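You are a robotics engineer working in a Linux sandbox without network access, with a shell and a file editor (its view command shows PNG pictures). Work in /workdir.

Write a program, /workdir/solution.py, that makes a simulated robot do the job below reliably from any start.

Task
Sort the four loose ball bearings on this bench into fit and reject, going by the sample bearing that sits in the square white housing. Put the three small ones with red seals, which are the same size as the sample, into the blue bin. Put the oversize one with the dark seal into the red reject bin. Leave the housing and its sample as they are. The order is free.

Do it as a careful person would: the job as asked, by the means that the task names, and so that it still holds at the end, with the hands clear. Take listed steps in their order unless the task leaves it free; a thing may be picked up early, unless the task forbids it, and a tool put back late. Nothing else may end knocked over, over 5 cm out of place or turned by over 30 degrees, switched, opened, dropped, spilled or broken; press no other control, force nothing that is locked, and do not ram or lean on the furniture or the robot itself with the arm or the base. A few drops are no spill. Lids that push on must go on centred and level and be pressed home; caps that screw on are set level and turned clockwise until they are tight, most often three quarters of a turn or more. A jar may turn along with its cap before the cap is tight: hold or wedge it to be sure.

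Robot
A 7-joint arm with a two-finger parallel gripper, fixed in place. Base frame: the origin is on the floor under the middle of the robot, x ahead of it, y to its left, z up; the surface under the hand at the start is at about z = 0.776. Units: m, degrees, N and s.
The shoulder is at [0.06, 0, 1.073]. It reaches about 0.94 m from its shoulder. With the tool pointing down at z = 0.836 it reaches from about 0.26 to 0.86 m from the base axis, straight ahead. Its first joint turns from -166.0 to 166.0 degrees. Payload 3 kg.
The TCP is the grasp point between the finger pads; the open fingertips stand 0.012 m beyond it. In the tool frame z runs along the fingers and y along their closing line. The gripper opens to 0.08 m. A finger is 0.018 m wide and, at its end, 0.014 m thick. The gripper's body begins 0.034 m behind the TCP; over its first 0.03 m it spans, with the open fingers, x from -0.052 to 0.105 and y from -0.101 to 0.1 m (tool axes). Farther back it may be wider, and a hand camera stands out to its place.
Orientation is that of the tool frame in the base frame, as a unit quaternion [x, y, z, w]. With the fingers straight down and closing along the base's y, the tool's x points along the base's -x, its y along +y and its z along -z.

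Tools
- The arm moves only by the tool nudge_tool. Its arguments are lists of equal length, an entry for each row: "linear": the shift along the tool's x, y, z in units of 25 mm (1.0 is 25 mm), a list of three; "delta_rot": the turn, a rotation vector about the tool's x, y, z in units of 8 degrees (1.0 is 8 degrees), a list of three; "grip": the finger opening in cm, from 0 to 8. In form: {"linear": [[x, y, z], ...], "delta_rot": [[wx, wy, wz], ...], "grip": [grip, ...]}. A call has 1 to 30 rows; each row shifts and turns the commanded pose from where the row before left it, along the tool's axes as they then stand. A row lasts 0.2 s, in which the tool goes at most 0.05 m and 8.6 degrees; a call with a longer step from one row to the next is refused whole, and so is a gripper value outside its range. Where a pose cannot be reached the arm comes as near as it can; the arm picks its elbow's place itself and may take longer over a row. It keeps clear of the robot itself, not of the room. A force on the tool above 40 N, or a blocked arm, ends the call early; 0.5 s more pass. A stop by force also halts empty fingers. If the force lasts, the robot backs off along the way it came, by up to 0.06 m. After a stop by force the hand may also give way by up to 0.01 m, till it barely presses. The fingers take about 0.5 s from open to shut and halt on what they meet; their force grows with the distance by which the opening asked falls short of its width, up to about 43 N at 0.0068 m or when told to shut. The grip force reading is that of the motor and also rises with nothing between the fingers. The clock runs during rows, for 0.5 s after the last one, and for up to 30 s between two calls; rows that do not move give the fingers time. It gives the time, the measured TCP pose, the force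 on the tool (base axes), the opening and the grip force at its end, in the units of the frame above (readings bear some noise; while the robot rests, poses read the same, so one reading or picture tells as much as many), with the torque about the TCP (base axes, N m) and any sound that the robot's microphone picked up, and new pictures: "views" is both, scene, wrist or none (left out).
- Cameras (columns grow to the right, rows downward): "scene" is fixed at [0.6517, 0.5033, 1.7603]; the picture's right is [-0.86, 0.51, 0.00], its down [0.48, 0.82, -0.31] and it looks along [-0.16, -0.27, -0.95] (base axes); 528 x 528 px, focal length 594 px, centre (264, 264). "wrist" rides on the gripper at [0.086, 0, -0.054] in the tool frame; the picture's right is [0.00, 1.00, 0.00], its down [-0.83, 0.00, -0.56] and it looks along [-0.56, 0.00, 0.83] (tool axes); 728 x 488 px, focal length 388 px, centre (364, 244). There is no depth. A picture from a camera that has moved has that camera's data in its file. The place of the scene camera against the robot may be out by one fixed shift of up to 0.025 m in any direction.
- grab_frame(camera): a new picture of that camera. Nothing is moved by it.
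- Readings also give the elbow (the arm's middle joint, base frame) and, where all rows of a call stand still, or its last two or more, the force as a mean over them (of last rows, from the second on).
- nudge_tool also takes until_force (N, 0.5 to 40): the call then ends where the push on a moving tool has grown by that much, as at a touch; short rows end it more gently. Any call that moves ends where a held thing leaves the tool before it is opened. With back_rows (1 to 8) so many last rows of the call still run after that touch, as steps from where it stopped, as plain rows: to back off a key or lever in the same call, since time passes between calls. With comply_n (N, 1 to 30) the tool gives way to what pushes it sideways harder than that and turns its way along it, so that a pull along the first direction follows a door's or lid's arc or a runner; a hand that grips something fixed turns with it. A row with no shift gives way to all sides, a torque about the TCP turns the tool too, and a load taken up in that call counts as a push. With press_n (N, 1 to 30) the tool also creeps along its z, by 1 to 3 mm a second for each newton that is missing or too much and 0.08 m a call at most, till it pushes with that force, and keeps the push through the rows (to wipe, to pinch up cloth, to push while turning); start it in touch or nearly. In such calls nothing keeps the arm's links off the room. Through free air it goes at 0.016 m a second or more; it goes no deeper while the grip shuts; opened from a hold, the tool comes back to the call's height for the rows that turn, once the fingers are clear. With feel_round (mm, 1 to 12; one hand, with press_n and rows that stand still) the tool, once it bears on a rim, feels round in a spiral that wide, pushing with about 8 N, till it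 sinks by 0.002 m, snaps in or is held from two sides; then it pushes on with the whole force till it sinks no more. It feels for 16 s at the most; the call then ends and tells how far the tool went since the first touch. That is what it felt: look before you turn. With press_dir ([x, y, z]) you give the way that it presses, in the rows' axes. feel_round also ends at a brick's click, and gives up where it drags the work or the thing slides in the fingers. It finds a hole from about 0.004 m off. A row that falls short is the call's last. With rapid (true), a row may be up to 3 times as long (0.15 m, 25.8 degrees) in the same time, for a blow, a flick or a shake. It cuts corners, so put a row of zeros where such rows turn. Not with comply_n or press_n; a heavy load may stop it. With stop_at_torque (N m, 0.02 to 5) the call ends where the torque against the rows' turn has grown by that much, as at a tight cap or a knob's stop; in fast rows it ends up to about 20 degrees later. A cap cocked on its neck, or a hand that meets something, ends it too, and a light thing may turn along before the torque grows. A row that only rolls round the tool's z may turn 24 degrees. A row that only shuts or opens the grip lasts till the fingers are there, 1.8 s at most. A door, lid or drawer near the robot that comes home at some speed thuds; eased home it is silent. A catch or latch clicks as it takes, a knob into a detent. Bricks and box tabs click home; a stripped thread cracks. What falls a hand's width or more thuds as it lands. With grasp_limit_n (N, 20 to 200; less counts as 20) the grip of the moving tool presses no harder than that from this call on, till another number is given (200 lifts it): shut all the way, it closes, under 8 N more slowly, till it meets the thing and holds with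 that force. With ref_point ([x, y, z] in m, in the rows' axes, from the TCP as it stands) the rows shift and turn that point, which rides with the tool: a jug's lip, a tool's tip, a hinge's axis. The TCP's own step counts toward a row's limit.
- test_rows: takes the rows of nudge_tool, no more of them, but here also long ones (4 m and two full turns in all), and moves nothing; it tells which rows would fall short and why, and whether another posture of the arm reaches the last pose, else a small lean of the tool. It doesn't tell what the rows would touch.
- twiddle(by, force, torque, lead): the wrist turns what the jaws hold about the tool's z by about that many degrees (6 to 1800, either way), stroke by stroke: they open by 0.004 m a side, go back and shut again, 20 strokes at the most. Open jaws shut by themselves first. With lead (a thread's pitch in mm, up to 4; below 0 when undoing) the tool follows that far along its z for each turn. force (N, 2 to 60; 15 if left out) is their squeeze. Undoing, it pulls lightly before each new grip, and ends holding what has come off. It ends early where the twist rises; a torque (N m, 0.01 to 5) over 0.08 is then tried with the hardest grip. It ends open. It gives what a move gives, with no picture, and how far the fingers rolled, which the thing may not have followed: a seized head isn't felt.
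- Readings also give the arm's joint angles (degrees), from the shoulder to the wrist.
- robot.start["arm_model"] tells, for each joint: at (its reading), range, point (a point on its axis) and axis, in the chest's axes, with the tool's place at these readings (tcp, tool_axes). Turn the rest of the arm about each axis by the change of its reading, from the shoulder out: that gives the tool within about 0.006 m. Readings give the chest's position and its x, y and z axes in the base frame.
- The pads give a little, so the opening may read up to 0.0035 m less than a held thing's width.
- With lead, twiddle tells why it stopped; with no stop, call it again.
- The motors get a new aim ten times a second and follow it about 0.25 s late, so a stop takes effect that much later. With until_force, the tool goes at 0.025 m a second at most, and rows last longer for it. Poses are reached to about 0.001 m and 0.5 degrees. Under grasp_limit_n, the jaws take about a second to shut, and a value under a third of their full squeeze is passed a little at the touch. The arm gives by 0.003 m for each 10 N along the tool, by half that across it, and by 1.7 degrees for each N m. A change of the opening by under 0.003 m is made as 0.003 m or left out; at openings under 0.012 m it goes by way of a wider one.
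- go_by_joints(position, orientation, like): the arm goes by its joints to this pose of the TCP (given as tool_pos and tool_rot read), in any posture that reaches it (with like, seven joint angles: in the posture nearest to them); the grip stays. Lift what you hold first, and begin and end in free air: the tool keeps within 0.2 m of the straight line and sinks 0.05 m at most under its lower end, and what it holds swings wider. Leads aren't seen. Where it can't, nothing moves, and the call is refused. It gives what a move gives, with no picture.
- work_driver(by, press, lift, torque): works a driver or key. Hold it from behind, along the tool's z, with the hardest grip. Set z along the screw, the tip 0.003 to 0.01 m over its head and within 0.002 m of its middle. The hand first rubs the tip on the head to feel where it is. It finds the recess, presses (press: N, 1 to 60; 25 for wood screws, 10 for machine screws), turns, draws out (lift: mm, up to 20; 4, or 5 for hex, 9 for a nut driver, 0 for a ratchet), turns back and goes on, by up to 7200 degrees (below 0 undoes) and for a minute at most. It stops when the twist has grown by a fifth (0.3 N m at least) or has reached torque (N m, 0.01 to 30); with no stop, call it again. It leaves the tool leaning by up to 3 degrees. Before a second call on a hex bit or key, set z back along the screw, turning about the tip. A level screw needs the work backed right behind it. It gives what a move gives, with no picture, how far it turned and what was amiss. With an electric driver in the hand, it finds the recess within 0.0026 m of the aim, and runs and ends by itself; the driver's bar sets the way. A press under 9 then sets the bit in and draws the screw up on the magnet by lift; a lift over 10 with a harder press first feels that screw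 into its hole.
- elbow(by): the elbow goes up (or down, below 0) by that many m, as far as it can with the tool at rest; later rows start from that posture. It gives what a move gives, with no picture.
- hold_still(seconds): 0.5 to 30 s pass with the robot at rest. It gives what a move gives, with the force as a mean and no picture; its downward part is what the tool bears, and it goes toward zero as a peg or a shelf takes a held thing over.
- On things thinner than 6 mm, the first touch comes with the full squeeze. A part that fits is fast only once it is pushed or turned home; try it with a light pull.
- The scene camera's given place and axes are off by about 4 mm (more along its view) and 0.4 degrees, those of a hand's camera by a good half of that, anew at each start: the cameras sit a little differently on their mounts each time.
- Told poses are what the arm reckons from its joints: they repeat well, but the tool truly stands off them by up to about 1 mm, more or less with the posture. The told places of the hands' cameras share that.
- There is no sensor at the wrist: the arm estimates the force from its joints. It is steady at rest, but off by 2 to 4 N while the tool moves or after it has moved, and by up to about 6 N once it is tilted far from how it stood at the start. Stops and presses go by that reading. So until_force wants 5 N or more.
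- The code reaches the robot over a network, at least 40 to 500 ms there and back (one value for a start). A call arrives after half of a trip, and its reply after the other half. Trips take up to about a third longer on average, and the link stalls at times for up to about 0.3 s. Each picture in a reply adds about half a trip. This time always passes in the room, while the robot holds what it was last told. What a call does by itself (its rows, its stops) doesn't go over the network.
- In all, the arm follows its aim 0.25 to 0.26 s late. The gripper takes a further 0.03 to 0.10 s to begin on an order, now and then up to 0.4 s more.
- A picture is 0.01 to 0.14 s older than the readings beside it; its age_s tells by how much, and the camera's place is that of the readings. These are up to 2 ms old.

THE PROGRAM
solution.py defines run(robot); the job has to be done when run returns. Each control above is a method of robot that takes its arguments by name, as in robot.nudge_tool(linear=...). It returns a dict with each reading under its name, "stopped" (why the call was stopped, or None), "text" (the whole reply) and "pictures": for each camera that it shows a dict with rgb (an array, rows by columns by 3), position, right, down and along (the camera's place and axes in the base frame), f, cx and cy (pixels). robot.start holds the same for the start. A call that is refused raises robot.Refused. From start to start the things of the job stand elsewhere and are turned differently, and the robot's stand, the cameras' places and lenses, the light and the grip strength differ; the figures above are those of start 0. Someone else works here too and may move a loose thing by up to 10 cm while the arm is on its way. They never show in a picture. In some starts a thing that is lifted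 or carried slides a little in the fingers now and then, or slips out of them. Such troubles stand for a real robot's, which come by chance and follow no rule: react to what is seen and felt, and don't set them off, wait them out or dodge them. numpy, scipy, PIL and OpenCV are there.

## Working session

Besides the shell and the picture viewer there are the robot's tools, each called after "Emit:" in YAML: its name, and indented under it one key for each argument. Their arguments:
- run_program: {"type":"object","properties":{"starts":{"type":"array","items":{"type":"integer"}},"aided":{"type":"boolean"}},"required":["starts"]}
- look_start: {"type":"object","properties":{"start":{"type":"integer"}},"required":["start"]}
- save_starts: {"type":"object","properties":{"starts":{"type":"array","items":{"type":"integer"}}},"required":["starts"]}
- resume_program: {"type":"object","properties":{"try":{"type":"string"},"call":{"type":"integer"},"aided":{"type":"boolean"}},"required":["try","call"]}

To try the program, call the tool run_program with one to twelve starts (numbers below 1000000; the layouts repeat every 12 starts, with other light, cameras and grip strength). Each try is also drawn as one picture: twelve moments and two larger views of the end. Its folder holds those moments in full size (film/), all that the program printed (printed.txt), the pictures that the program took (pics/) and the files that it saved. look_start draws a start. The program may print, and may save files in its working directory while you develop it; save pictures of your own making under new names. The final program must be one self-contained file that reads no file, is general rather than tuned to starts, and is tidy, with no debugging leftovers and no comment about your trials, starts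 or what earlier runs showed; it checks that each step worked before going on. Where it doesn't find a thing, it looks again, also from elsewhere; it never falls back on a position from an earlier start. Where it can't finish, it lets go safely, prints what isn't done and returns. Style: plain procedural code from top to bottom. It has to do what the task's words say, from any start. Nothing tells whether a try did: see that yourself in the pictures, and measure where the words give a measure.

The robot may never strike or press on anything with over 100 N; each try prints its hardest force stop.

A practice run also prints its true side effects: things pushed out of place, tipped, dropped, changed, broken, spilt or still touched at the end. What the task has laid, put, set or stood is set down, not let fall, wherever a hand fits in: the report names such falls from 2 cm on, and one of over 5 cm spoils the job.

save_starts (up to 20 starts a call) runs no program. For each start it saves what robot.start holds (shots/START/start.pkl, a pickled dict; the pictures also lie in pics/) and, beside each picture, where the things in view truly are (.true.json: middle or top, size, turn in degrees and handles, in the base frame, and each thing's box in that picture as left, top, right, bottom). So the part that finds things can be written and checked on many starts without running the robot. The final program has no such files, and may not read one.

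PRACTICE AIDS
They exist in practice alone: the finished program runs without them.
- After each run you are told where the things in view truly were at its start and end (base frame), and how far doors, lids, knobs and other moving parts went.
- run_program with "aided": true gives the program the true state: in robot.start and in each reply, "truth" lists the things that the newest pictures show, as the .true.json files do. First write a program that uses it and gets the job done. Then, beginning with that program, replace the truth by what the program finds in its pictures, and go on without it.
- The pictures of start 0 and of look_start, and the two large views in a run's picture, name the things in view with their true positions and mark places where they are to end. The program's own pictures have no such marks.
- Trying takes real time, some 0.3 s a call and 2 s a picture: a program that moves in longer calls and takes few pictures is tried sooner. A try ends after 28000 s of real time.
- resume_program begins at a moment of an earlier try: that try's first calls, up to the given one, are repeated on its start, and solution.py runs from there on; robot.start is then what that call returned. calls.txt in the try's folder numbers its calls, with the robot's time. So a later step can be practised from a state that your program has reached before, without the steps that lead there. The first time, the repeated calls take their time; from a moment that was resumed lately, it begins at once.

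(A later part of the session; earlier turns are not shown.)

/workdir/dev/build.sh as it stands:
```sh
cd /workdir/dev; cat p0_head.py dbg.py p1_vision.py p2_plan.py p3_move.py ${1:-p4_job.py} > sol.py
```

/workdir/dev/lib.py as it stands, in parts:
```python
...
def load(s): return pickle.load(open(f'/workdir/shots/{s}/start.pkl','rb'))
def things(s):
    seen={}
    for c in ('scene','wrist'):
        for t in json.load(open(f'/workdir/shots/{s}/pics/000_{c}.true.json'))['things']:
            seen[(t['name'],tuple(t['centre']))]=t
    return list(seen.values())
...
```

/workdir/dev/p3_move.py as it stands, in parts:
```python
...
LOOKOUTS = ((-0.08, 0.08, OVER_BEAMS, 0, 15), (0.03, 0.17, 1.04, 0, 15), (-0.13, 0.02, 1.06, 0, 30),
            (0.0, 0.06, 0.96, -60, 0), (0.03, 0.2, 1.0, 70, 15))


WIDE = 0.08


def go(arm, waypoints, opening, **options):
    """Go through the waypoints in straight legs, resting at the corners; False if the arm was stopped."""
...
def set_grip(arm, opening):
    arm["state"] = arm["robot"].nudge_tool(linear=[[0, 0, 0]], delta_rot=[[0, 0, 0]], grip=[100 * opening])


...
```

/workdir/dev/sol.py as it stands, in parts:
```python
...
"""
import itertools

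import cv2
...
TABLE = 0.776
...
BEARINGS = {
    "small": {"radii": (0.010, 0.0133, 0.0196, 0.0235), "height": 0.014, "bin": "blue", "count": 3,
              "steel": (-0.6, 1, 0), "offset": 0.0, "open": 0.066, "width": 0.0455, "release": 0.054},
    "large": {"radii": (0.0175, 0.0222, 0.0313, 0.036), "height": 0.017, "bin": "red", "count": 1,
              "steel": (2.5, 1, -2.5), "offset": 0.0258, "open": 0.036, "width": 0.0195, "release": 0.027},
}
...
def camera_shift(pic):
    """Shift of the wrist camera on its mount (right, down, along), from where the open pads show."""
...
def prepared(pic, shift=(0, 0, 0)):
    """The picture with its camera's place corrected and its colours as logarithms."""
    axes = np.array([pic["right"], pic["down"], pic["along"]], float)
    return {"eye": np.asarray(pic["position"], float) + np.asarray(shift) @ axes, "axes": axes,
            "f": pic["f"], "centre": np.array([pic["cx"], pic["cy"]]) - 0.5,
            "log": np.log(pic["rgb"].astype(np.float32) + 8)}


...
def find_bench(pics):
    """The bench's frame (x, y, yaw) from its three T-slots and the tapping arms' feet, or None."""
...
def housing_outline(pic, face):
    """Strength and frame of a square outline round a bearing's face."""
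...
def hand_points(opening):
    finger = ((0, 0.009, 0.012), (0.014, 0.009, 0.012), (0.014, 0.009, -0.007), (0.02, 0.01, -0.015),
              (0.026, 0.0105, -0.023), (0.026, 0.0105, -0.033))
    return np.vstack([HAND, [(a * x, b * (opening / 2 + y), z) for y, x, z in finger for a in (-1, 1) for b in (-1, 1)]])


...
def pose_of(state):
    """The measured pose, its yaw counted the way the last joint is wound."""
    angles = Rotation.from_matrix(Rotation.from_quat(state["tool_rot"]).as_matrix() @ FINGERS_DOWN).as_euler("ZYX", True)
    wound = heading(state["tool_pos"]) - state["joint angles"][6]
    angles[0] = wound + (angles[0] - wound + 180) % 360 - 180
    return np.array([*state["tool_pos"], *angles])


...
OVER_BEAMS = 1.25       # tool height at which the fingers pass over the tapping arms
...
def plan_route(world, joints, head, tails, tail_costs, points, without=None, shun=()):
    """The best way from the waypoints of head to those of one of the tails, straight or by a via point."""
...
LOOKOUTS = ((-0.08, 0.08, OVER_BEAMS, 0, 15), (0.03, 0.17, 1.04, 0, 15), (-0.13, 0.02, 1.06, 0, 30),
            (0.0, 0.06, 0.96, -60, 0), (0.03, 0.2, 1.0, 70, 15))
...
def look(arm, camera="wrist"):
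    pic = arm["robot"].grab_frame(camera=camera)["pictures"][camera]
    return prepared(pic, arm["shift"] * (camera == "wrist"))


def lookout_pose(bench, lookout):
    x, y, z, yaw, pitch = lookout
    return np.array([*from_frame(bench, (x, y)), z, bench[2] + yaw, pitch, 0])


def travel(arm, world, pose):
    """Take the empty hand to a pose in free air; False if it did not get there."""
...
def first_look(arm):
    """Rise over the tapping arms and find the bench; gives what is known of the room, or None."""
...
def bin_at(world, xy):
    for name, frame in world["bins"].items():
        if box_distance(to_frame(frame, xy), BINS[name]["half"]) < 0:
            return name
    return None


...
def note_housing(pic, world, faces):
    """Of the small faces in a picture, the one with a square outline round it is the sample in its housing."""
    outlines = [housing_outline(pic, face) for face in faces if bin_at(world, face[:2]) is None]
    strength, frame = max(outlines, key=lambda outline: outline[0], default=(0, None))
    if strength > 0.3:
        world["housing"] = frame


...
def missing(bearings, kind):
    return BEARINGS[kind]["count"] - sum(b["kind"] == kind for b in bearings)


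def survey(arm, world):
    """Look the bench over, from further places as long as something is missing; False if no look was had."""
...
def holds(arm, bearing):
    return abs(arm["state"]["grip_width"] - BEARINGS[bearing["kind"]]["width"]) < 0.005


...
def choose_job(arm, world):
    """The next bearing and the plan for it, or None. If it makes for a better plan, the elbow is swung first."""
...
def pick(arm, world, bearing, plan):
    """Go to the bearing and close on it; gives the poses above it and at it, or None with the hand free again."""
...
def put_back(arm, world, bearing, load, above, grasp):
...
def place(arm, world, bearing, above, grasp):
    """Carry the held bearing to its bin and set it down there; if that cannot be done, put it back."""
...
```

```bash
cd /workdir/dev; cat p4_job.py; cat rep.py
```

```text
# ---------------------------------------------------------------- finding the things

def first_look(arm):
    """Rise over the tapping arms and find the bench; gives what is known of the room, or None."""
    start = arm["state"]["pictures"]
    bench = find_bench([prepared(start["scene"]), prepared(start["wrist"], arm["shift"])])
    high = pose_of(arm["state"])
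    high[2] = max(high[2], OVER_BEAMS)
    go(arm, [high], WIDE)
    for turn in (0, 40, -40):
        if bench is None:
            go(arm, [high + (0, 0, 0, turn, 0, 0)], WIDE)
            bench = find_bench([look(arm, "scene"), look(arm)])
    if bench is None:
        return None
    world = {"bench": bench, "housing": None, "bins": {}, "bearings": [], "clutter": None, "failed": []}
    for _ in range(2):
        if travel(arm, world, lookout_pose(world["bench"], LOOKOUTS[0])):
            closer = find_bench([look(arm)])
            if closer is not None:
                change, world["bench"] = np.linalg.norm(closer[:2] - world["bench"][:2]), closer
                if change < 0.03:
                    break
    return world


def bin_at(world, xy):
    for name, frame in world["bins"].items():
        if box_distance(to_frame(frame, xy), BINS[name]["half"]) < 0:
            return name
    return None


def set_bin(world, name, frame):
    """Note where a bin stands now; what lies in it has gone along."""
    last = world["bins"].get(name)
    if last is not None:
        frame[2] = last[2] + (frame[2] - last[2] + 90) % 180 - 90
        for bearing in world["bearings"]:
            if bearing["bin"] == name:
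                bearing["face"][:2] = from_frame(frame, to_frame(last, bearing["face"][:2]))
    world["bins"][name] = frame


def note_housing(pic, world, faces):
    """Of the small faces in a picture, the one with a square outline round it is the sample in its housing."""
    outlines = [housing_outline(pic, face) for face in faces if bin_at(world, face[:2]) is None]
    strength, frame = max(outlines, key=lambda outline: outline[0], default=(0, None))
    if strength > 0.3:
        world["housing"] = frame


def is_sample(pic, world, face):
    centre = on_plane(pic, pixels(pic, face[:2], face[2]), SAMPLE_TOP)
    return world["housing"] is not None and np.linalg.norm(centre - world["housing"][:2]) < 0.02


def bearings_in(pic, world):
    """The bearings that a picture shows on the bench and in the bins, without the sample."""
    found = []
    for kind, spec in BEARINGS.items():
        for xy, _ in find_rings(pic, kind, TABLE + spec["height"], world["bench"], np.add(BENCH_HALF, 0.05)):
            name = bin_at(world, xy)
            z = (BIN_FLOOR if name else TABLE) + spec["height"]
            face = np.array([*on_plane(pic, pixels(pic, xy, TABLE + spec["height"]), z), z])
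            if is_new(face, found):
                found.append({"kind": kind, "face": face, "bin": name})
    note_housing(pic, world, [b["face"] for b in found if b["kind"] == "small"])
    return [b for b in found if not is_sample(pic, world, b["face"])]


def is_new(face, bearings):
    return all(np.linalg.norm(face[:2] - other["face"][:2]) > 0.022 for other in bearings)


def unsorted(bearings):
    return [b for b in bearings if b["bin"] != BEARINGS[b["kind"]]["bin"]]


def missing(bearings, kind):
    return BEARINGS[kind]["count"] - sum(b["kind"] == kind for b in bearings)


def survey(arm, world):
    """Look the bench over, from further places as long as something is missing; False if no look was had."""
    seen, bins_seen, looked = [], set(), False
    remembered = [b for b in world["bearings"] if b["bin"] == BEARINGS[b["kind"]]["bin"]]
    for lookout in LOOKOUTS:
        if not travel(arm, world, lookout_pose(world["bench"], lookout)):
            continue
        pic, looked = look(arm), True
        for name in set(BINS) - bins_seen:
            frame = find_bin(pic, name, world["bench"])
            if frame is not None and rim_in_view(pic, name, frame) > 0.6:
                set_bin(world, name, frame)
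                bins_seen.add(name)
        seen += [b for b in bearings_in(pic, world) if is_new(b["face"], seen)]
        for bearing in seen:
            bearing["bin"] = bin_at(world, bearing["face"][:2])
        known = list(seen)
        for bearing in remembered:
            if missing(known, bearing["kind"]) > 0 and is_new(bearing["face"], seen):
                known.append(bearing)
        world["bearings"] = known
        if world["clutter"] is None or lookout is LOOKOUTS[0]:
            world["clutter"] = find_clutter(pic, world)
        all_there = all(missing(known if unsorted(seen) else seen, kind) <= 0 for kind in BEARINGS)
        if all_there and bins_seen == set(BINS) and world["housing"] is not None:
            break
    if DEBUG: dbg("survey t%.0f" % arm["state"]["t"], LOOKOUTS.index(lookout), len(seen), [(b["kind"][0], b["bin"], *np.round(b["face"][:2], 3).tolist()) for b in world["bearings"]], {k: np.round(v, 3).tolist() for k, v in world["bins"].items()})
    return looked


def close_look(arm, world, bearing):
    """Measure the bearing's face from just above it; False if it is not there."""
    pic, kind, face = look(arm), bearing["kind"], bearing["face"]
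    for xy, _ in find_rings(pic, kind, face[2], np.array([*face[:2], 0]), (0.025, 0.025)):
        if np.linalg.norm(xy - face[:2]) < 0.015:
            free, contrast = fit_ring(pic, kind, xy, face[2], free_height=True)
            if DEBUG: dbg("  close", np.round((xy - face[:2]) * 1000, 1), "dz %.1f c %.2f" % ((free[2] - face[2]) * 1000, contrast))
            propped_up = free[2] > face[2] + 0.005 and contrast > RING_CONTRAST
            bearing["face"] = free if propped_up else np.array([*xy, face[2]])
            if propped_up and kind == "small":
                note_housing(pic, world, [free])
            return not is_sample(pic, world, bearing["face"])
    return False


# ---------------------------------------------------------------- the job

def holds(arm, bearing):
    return abs(arm["state"]["grip_width"] - BEARINGS[bearing["kind"]]["width"]) < 0.005


def failures(world, bearing):
    """How many goes at the bearing have come to nothing where it now lies."""
    return sum(np.linalg.norm(pose[:2] - bearing["face"][:2]) < 0.04 for pose in world["failed"])


def choose_job(arm, world):
    """The next bearing and the plan for it, or None. If it makes for a better plan, the elbow is swung first."""
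    home, joints = lookout_pose(world["bench"], LOOKOUTS[0]), "joint angles"
    for bearing in sorted(unsorted(world["bearings"]), key=lambda b: (failures(world, b), np.hypot(*b["face"][:2]))):
        if BEARINGS[bearing["kind"]]["bin"] not in world["bins"] or failures(world, bearing) > 5:
            continue
        at_home = travel(arm, world, home)
        plan = plan_job(world, arm["state"][joints], pose_of(arm["state"]), bearing, world["failed"])
        for posture in postures(home) if at_home else ():
            if plan is not None and plan["total"] < 40:
                break
            other = plan_job(world, posture, home, bearing, world["failed"])
            if other is not None and (plan is None or other["total"] < plan["total"] - 8):
                arm["state"] = arm["robot"].go_by_joints(position=arm["state"]["tool_pos"], like=posture.tolist(),
                                                         orientation=arm["state"]["tool_rot"])
                if DEBUG: dbg("  posture", plan and round(plan["total"]), round(other["total"]), np.round(posture), np.round(arm["state"][joints]))
                plan = plan_job(world, arm["state"][joints], pose_of(arm["state"]), bearing, world["failed"])
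        if plan is not None:
            return bearing, plan
        if DEBUG: dbg("  no plan", bearing, np.round(arm["state"][joints]))
    return None


def pick(arm, world, bearing, plan):
    """Go to the bearing and close on it; gives the poses above it and at it, or None with the hand free again."""
    spec, (above, grasp) = BEARINGS[bearing["kind"]], plan["route"][-2:].copy()
    if DEBUG: dbg("pick", bearing["kind"], np.round(grasp, 3), "cost %.0f total %.0f" % (plan["cost"], plan["total"]), len(plan["route"]), np.round(arm["state"]["joint angles"]))
    arrived = go(arm, plan["route"][1:-1], WIDE)
    # A bearing that every survey shows here but that a wall hides from close by is taken as surveyed.
    if arrived and (close_look(arm, world, bearing) or failures(world, bearing) >= 2):
        grasp = grasp_poses(world, bearing, grasp[None], plan["side"])[0][0]
        above[:2] = grasp[:2]
        go(arm, [above], spec["open"])
        go(arm, [grasp], spec["open"], until_force=6)
        reached = pose_of(arm["state"])
        if DEBUG: dbg("  at", np.round((reached - grasp) * (1000, 1000, 1000, 1, 1, 1), 1), np.round(arm["state"]["joint angles"] - plan["joints"]))
        if reached[2] < grasp[2] + 0.004:
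            set_grip(arm, 0)
            if DEBUG: dbg("  width", arm["state"]["grip_width"])
            if holds(arm, bearing):
                return above, reached
            set_grip(arm, spec["open"])
        go(arm, [above], spec["open"])
    if DEBUG: dbg("  FAILED pick")
    world["failed"].append(grasp)
    return None


def lower_and_release(arm, bearing, above, down, spare):
    """Lower the bearing and let it go, unless something stops it more than spare above its place."""
    release = BEARINGS[bearing["kind"]]["release"]
    if go(arm, [above], 0):
        go(arm, [down], 0, until_force=6)
    if DEBUG: dbg("  lowered", np.round((pose_of(arm["state"]) - down) * (1000, 1000, 1000, 1, 1, 1), 1), arm["state"]["grip_width"])
    there = holds(arm, bearing) and pose_of(arm["state"])[2] - down[2] < spare
    if there:
        set_grip(arm, release)
    go(arm, [above], release if there else 0)
    return there


def bin_below(arm, world, bearing, load):
    """Where the bearing's bin stands as seen past the fingers and their load, or None."""
    spec, pic = BEARINGS[bearing["kind"]], look(arm)
    if DEBUG: keep("bin", (pose_of(arm["state"]), load, bearing, world["bins"], world["bench"], pic["eye"]))
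    blank(pic, in_base(pose_of(arm["state"]), np.vstack([load, hand_points(spec["width"])[len(HAND):]])))
    return find_bin(pic, spec["bin"], world["bench"], world["bins"][spec["bin"]])


def put_back(arm, world, bearing, load, above, grasp):
    points = np.vstack([hand_points(BEARINGS[bearing["kind"]]["release"]), load])
    plan = plan_route(world, arm["state"]["joint angles"], pose_of(arm["state"])[None], above[None, None], np.zeros(1),
                      points, bearing)
    if plan is not None:
        go(arm, plan["route"][1:], 0)
    lower_and_release(arm, bearing, above, grasp, np.inf)
    world["failed"].append(grasp)


def place(arm, world, bearing, above, grasp):
    """Carry the held bearing to its bin and set it down there; if that cannot be done, put it back."""
    spec, load = BEARINGS[bearing["kind"]], load_points(bearing, grasp)
    name = spec["bin"]
    if not go(arm, [above], 0):
        go(arm, [above], 0)
    for margin in (0.004, 0.005, 0.008, 0.011):
        if not holds(arm, bearing):
            return
        plan = plan_place(world, arm["state"]["joint angles"], pose_of(arm["state"])[None], bearing, load, margin)
        if plan is None:
            break
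        if DEBUG: dbg("  place", np.round(plan["route"][-1], 3), "cost %.0f fall %.0f" % (plan["cost"], plan["fall"] * 1000), len(plan["route"]))
        if not go(arm, plan["route"][1:-1], 0):
            continue
        last, frame = world["bins"][name], bin_below(arm, world, bearing, load)
        if DEBUG: dbg("  bin", None if frame is None else np.round((frame - last) * (1000, 1000, 1), 1), np.round(DEBUG[-1], 2))
        if frame is None and not failures(world, bearing):
            break
        if frame is not None:
            set_bin(world, name, frame)
        hover, down = plan["route"][-2:]
        shift = from_frame(world["bins"][name], to_frame(last, down[:2])) - down[:2]
        if np.linalg.norm(shift) > 0.008 or abs(world["bins"][name][2] - last[2]) > 4:
            continue
        hover[:2] += shift
        down[:2] += shift
        if lower_and_release(arm, bearing, hover, down, max(0.035 - plan["fall"], 0.004)):
            bearing.update(bin=name, face=np.array([*in_base(down, load)[0, :2], BIN_FLOOR + spec["height"]]))
            return
    if holds(arm, bearing):
        if DEBUG: dbg("  PUT BACK")
        put_back(arm, world, bearing, load, above, grasp)


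def run(robot):
    arm = {"robot": robot, "state": robot.start, "shift": camera_shift(robot.start["pictures"]["wrist"])}
    world = first_look(arm)
    if world is None:
        print("Not done: the bench was not found, so no bearing is sorted.")
        return
    survey(arm, world)
    for _ in range(40):
        job = choose_job(arm, world)
        if job is None:
            break
        held = pick(arm, world, *job)
        if held is not None:
            place(arm, world, job[0], *held)
        survey(arm, world)
    travel(arm, world, lookout_pose(world["bench"], LOOKOUTS[0]))
    for kind, spec in BEARINGS.items():
        done = sum(b["kind"] == kind and b["bin"] == spec["bin"] for b in world["bearings"])
        print("Done:" if done == spec["count"] else "Not done:", f"{done} of {spec['count']} {kind} in the {spec['bin']} bin.")
import sys,glob,re
for d in sorted(glob.glob(f'/workdir/runs/{sys.argv[1]}_start*'),key=lambda d:int(d.split('start')[1])):
    L=open(d+'/log.txt').read().splitlines()
    print(d.split('/')[-1],'picks',sum(l.startswith('pick') for l in L),'slips',sum('left the tool' in l for l in L),'empty',sum(l.strip()=='width 0.0' for l in L),
      'total',[int(m) for l in L if l.startswith('pick') for m in re.findall(r'total (\d+)',l)],'falls',[int(m) for l in L for m in re.findall(r'fall (-?\d+)',l)],'looks',''.join(l.split()[2] for l in L if l.startswith('survey')))
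    for i,l in enumerate(L):
        odd=('STOP' in l and 'left the tool' not in l) or 'no plan' in l or 'no travel' in l or 'PUT' in l or 'posture' in l or 'bin None' in l or ('FAILED' in l and L[i-1].strip()!='width 0.0')
        if l.startswith('  bin ['):
            v=[float(x) for x in l.split('[')[1].split(']')[0].split()];v[2]=(v[2]+90)%180-90
            odd=max(abs(v[0]),abs(v[1]))>5 or abs(v[2])>2.5
        if l.startswith('  close'): odd=abs(float(l.split('dz')[1].split()[0]))>4
        if l.startswith('  at') or l.startswith('  lowered'):
            v=[float(x) for x in l.split('[')[1].split(']')[0].split()];odd=max(map(abs,v[:3]))>2.5
            if l.startswith('  at'): odd|=max(abs(float(x)) for x in l.split('[')[2].split(']')[0].split())>8
        if odd: print('    ',i,l[:170])
```

```bash
cd /workdir/dev; cp p4_job.py p4_job_v1.py; cp p3_move.py p3_move_v1.py
python3 - <<'E'
import re
s=open('p3_move.py').read()
s=s.replace('''            (0.0, 0.06, 0.96, -60, 0), (0.03, 0.2, 1.0, 70, 15))


WIDE = 0.08
''','''            (0.0, 0.06, 0.96, -60, 0), (0.03, 0.2, 1.0, 70, 15))
WIDE = 0.08
''')
s+='''

def swing_elbow(arm, posture):
    """Change to the posture nearest to these joint angles, with the tool where it is; False if there is none."""
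    try:
        arm["state"] = arm["robot"].go_by_joints(position=arm["state"]["tool_pos"], like=posture.tolist(),
                                                 orientation=arm["state"]["tool_rot"])
    except arm["robot"].Refused:
        return False
    return True


def let_go(arm):
    """Lower what the fingers hold straight down till it bears on something, open them a little and rise."""
    above = pose_of(arm["state"])
    down, opening = above.copy(), min(arm["state"]["grip_width"] + 0.008, WIDE)
    down[2] = TABLE + 0.012
    go(arm, [down], 0, until_force=6)
    set_grip(arm, opening)
    go(arm, [above], opening)
'''
open('p3_move.py','w').write(s)

s=open('p4_job.py').read()
s=s.replace('''            if other is not None and (plan is None or other["total"] < plan["total"] - 8):
                arm["state"] = arm["robot"].go_by_joints(position=arm["state"]["tool_pos"], like=posture.tolist(),
                                                         orientation=arm["state"]["tool_rot"])
''','''            better = other is not None and (plan is None or other["total"] < plan["total"] - 8)
            if better and swing_elbow(arm, posture):
''')
open('p4_job.py','w').write(s)
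E
ls /workdir/shots/0 /workdir/shots/0/pics; python3 - <<'E'
import json,glob,numpy as np
d=json.load(open(sorted(glob.glob('/workdir/shots/0/pics/*scene*.true.json'))[0]))
print(json.dumps(d)[:2500])
E
python3 -m pyflakes --version; python3 -m pycodestyle --version; python3 -m flake8 --version; ls /workdir/runs | tail -30; cat /workdir/dev/lib.py
```

```text
/workdir/shots/0:
pics
start.pkl

/workdir/shots/0/pics:
000_scene.json
000_scene.png
000_scene.true.json
000_wrist.json
000_wrist.png
000_wrist.true.json
{"time_s": 0.0, "things": [{"name": "small ball bearing", "centre": [0.692, 0.186, 0.783], "size": [0.047, 0.047, 0.014], "yaw": -5.0, "tilt": 0, "foot_top_z": [0.776, 0.79], "box": [133, 290, 162, 318]}, {"name": "parts bin", "centre": [0.407, 0.274, 0.81], "size": [0.152, 0.192, 0.068], "yaw": -89.0, "tilt": 0, "foot_top_z": [0.776, 0.844], "box": [244, 187, 400, 332]}, {"name": "large ball bearing", "centre": [0.779, 0.362, 0.784], "size": [0.072, 0.072, 0.017], "yaw": -32.0, "tilt": 0, "foot_top_z": [0.776, 0.793], "box": [125, 400, 173, 447]}, {"name": "reject bin", "centre": [0.494, 0.055, 0.806], "size": [0.102, 0.132, 0.06], "yaw": -17.0, "tilt": 0, "foot_top_z": [0.776, 0.836], "box": [171, 137, 251, 231]}, {"name": "small ball bearing", "centre": [0.718, 0.457, 0.783], "size": [0.047, 0.047, 0.014], "yaw": 158.0, "tilt": 0, "foot_top_z": [0.776, 0.79], "box": [196, 442, 227, 473]}, {"name": "small ball bearing", "centre": [0.685, 0.386, 0.783], "size": [0.047, 0.047, 0.014], "yaw": -173.0, "tilt": 0, "foot_top_z": [0.776, 0.79], "box": [193, 391, 223, 422]}, {"name": "second bench front tapping arm housing", "centre": [0.609, -0.042, 1.095], "moves": "turns", "axis": [0.0, 0.0, 1.0], "pivot": [0.415, -0.23, 1.076], "now": 0.0, "shut_open": [-110.0, 110.0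], "box": [0, 0, 169, 324]}, {"name": "second bench rear tapping arm power switch", "centre": [0.514, 0.549, 1.19], "handles": [[0.514, 0.549, 1.197]], "moves": "turns", "axis": [0.0, 0.0, -1.0], "pivot": [0.514, 0.549, 1.178], "now": 0.0, "shut_open": [0.0, 90.0], "box": [396, 412, 439, 450]}, {"name": "first housing bearing", "centre": [0.55, 0.43, 0.805], "moves": "slides", "axis": [0.0, 0.0, -1.0], "now": 0.0, "shut_open": [0.0, 0.012], "box": [281, 370, 310, 401]}, {"name": "bearing housing", "centre": [0.55, 0.43, 0.788], "size": [0.08, 0.08, 0.024], "yaw": 0.0, "tilt": 0, "foot_top_z": [0.776, 0.8], "box": [261, 352, 330, 422]}]}
008_start4
008_start5
008_start6
008_start7
008_start8
008_start9
009_start0
009_start1
009_start2
010_start10
010_start11
010_start3
010_start4
010_start5
010_start6
010_start7
010_start8
010_start9
011_start12
011_start13
011_start14
011_start15
011_start16
011_start17
011_start18
011_start19
011_start20
011_start21
011_start22
011_start23
import pickle,json,numpy as np,cv2
from PIL import Image
def load(s): return pickle.load(open(f'/workdir/shots/{s}/start.pkl','rb'))
def things(s):
    seen={}
    for c in ('scene','wrist'):
        for t in json.load(open(f'/workdir/shots/{s}/pics/000_{c}.true.json'))['things']:
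            seen[(t['name'],tuple(t['centre']))]=t
    return list(seen.values())
def R2(a): return np.array([[np.cos(a),-np.sin(a)],[np.sin(a),np.cos(a)]])
def true_bench(s):
    for ss in (s%12,s%12+12):
        try: T=things(ss)
        except Exception: continue
        for t in T:
            for nm,off,ang in (('second bench front tapping arm housing',(-0.135,-0.66),44.1),('second bench rear tapping arm housing',(-0.135,0.06),31)):
                if t['name']==nm:
                    p=np.array(t['pivot'][:2]);c=np.array(t['centre'][:2])
                    a=np.degrees(np.arctan2(*(c-p)[::-1]))-ang
                    a=np.radians(round(a/45)*45)
                    return p-R2(a)@off,a
def proj(c,P):
    d=np.asarray(P,float)-c['position']
    z=d@c['along']
    return np.stack([c['cx']+c['f']*(d@c['right'])/z,c['cy']+c['f']*(d@c['down'])/z],-1)
def ray(c,u,v):
    return c['along']+(u-c['cx'])/c['f']*c['right']+(v-c['cy'])/c['f']*c['down']
def ortho(c,o,a,z,x0,x1,y0,y1,res):
    xs=np.arange(x0,x1,res);ys=np.arange(y0,y1,res)
    Y,X=np.meshgrid(ys,xs)
    P=np.stack([X,Y],-1)@R2(a).T+o
    P=np.concatenate([P,np.full(X.shape+(1,),z)],-1)
    uv=(proj(c,P)-0.5).astype(np.float32)
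    return cv2.remap(c['rgb'],uv[...,0],uv[...,1],cv2.INTER_CUBIC)
def run_pic(run,name):
    j=json.load(open(f'/workdir/runs/{run}/pics/{name}.json'));j={k:(np.array(v) if isinstance(v,list) else v) for k,v in j.items()}
    j['rgb']=np.array(Image.open(f'/workdir/runs/{run}/pics/{name}.png').convert('RGB'));return j
python3.13: No module named pyflakes
python3.13: No module named pycodestyle
python3.13: No module named flake8
```

```bash
cd /workdir/dev; python3 - <<'E'
from lib import *
import collections
c=collections.Counter()
for s in range(60):
    for t in things(s):
        if 'size' in t: c[(t['name'],tuple(t['size']),tuple(t.get('foot_top_z',())))]+=1
for k,v in sorted(c.items()): print(k,v)
print(set(tuple(np.round(load(s)['chest position'],3)) for s in range(60)))
E
```

```text
('bearing housing', (0.08, 0.08, 0.024), (0.776, 0.8)) 31
('gas spring', (0.297, 0.024, 0.022), (0.776, 0.798)) 2
('large ball bearing', (0.072, 0.072, 0.017), (0.776, 0.793)) 60
('parts bin', (0.152, 0.192, 0.068), (0.776, 0.844)) 60
('reject bin', (0.102, 0.132, 0.06), (0.776, 0.836)) 60
('small ball bearing', (0.047, 0.047, 0.014), (0.776, 0.79)) 180
{(np.float64(-0.0), np.float64(-0.0), np.float64(1.073))}
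```

```bash
cd /workdir/dev; python3 - <<'E'
s=open('p4_job.py').read()

s=s.replace('''def note_housing(pic, world, faces):
    """Of the small faces in a picture, the one with a square outline round it is the sample in its housing."""
    outlines = [housing_outline(pic, face) for face in faces if bin_at(world, face[:2]) is None]
    strength, frame = max(outlines, key=lambda outline: outline[0], default=(0, None))
    if strength > 0.3:
        world["housing"] = frame
''','''def note_housing(pic, world, faces, least=0.3):
    """Of the small faces in a picture, the one with a square outline round it is the sample in its housing."""
    outlines = [housing_outline(pic, face) for face in faces if bin_at(world, face[:2]) is None]
    strength, frame = max(outlines, key=lambda outline: outline[0], default=(0, None))
    if strength > least:
        world["housing"] = frame
''')
s=s.replace('''            if propped_up and kind == "small":
                note_housing(pic, world, [free])
''','''            if propped_up and kind == "small" and world["housing"] is None:
                note_housing(pic, world, [free], least=0)
''')

s=s.replace('''    """Look the bench over, from further places as long as something is missing; False if no look was had."""
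    seen, bins_seen, looked = [], set(), False
''','''    """Look the bench over, from further places as long as something is missing."""
    seen, bins_seen = [], set()
''')
s=s.replace("pic, looked = look(arm), True","pic = look(arm)")
s=s.replace("    return looked\n","")

a=s.index("def put_back(");b=s.index("def place(")
s=s[:a]+'''def put_back(arm, world, bearing, load, above, grasp):
    """Set the held bearing down where it was taken."""
    points = np.vstack([hand_points(BEARINGS[bearing["kind"]]["release"]), load])
    plan = plan_route(world, arm["state"]["joint angles"], pose_of(arm["state"])[None], above[None, None], np.zeros(1),
                      points, bearing)
    go(arm, [above] if plan is None else plan["route"][1:], 0)
    if holds(arm, bearing):
        let_go(arm, grasp[2])
    world["failed"].append(grasp)


'''+s[b:]

a=s.index("def run(robot):")
s=s[:a]+'''def sort_bearings(arm, world):
    """Move one bearing at a time, each after a fresh look, till that look shows none left that can be moved."""
    survey(arm, world)
    for _ in range(40):
        job = choose_job(arm, world)
        if job is None:
            break
        held = pick(arm, world, *job)
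        if held is not None:
            place(arm, world, job[0], *held)
        survey(arm, world)
    travel(arm, world, lookout_pose(world["bench"], LOOKOUTS[0]))


def report(world):
    for kind, spec in BEARINGS.items():
        done = sum(b["kind"] == kind and b["bin"] == spec["bin"] for b in world["bearings"])
        print("Done:" if done == spec["count"] else "Not done:",
              f"{done} of {spec['count']} {kind} in the {spec['bin']} bin.")
        if spec["bin"] not in world["bins"]:
            print(f"The {spec['bin']} bin was not found.")
        if missing(world["bearings"], kind) > 0:
            print(f"{missing(world['bearings'], kind)} {kind} not found.")


def run(robot):
    arm = {"robot": robot, "state": robot.start, "shift": camera_shift(robot.start["pictures"]["wrist"])}
    world = {"bench": None, "housing": None, "bins": {}, "bearings": [], "clutter": None, "failed": []}
    try:
        if first_look(arm, world):
            sort_bearings(arm, world)
        else:
            print("The bench was not found.")
    except robot.Refused as refusal:
        print("The robot refused a call:", refusal)
        if any(holds(arm, {"kind": kind}) for kind in BEARINGS):
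            with contextlib.suppress(robot.Refused):
                let_go(arm, TABLE + 0.012)
    report(world)
'''

a=s.index("def first_look(arm):");b=s.index("def bin_at(")
s=s[:a]+'''def first_look(arm, world):
    """Rise over the tapping arms and find the bench; False if it is not found."""
    start = arm["state"]["pictures"]
    world["bench"] = find_bench([prepared(start["scene"]), prepared(start["wrist"], arm["shift"])])
    high = pose_of(arm["state"])
    high[2] = max(high[2], OVER_BEAMS)
    go(arm, [high], WIDE)
    for turn in (0, 40, -40):
        if world["bench"] is None:
            go(arm, [high + (0, 0, 0, turn, 0, 0)], WIDE)
            world["bench"] = find_bench([look(arm, "scene"), look(arm)])
    if world["bench"] is None:
        return False
    for _ in range(2):
        if travel(arm, world, lookout_pose(world["bench"], LOOKOUTS[0])):
            closer = find_bench([look(arm)])
            if closer is not None:
                change, world["bench"] = np.linalg.norm(closer[:2] - world["bench"][:2]), closer
                if change < 0.03:
                    break
    return True


'''+s[b:]
s=s.replace('''def holds(arm, bearing):
    return abs(arm["state"]["grip_width"] - BEARINGS[bearing["kind"]]["width"]) < 0.005''','''def holds(arm, kind):
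    return abs(arm["state"]["grip_width"] - BEARINGS[kind]["width"]) < 0.005''')
s=s.replace('holds(arm, bearing)','holds(arm, bearing["kind"])').replace('holds(arm, {"kind": kind})','holds(arm, kind)')
open('p4_job.py','w').write(s)

s=open('p3_move.py').read()
s=s.replace('''def let_go(arm):
    """Lower what the fingers hold straight down till it bears on something, open them a little and rise."""
    above = pose_of(arm["state"])
    down, opening = above.copy(), min(arm["state"]["grip_width"] + 0.008, WIDE)
    down[2] = TABLE + 0.012
''','''def let_go(arm, z):
    """Lower the load straight down to this tool height or till it bears on something, let it go and rise."""
    above = pose_of(arm["state"])
    down, opening = above.copy(), arm["state"]["grip_width"] + 0.008
    down[2] = z
''')
open('p3_move.py','w').write(s)
s=open('p0_head.py').read()
s=s.replace("import itertools\n","import contextlib\nimport itertools\n")
open('p0_head.py','w').write(s)
E
sh build.sh; python3 -c "import sol"; cp sol.py ../solution.py; grep -n "np.inf\|spare" sol.py
```

```text
453:    least = np.inf
971:def lower_and_release(arm, bearing, above, down, spare):
972:    """Lower the bearing and let it go, unless something stops it more than spare above its place."""
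977:    there = holds(arm, bearing["kind"]) and pose_of(arm["state"])[2] - down[2] < spare
```

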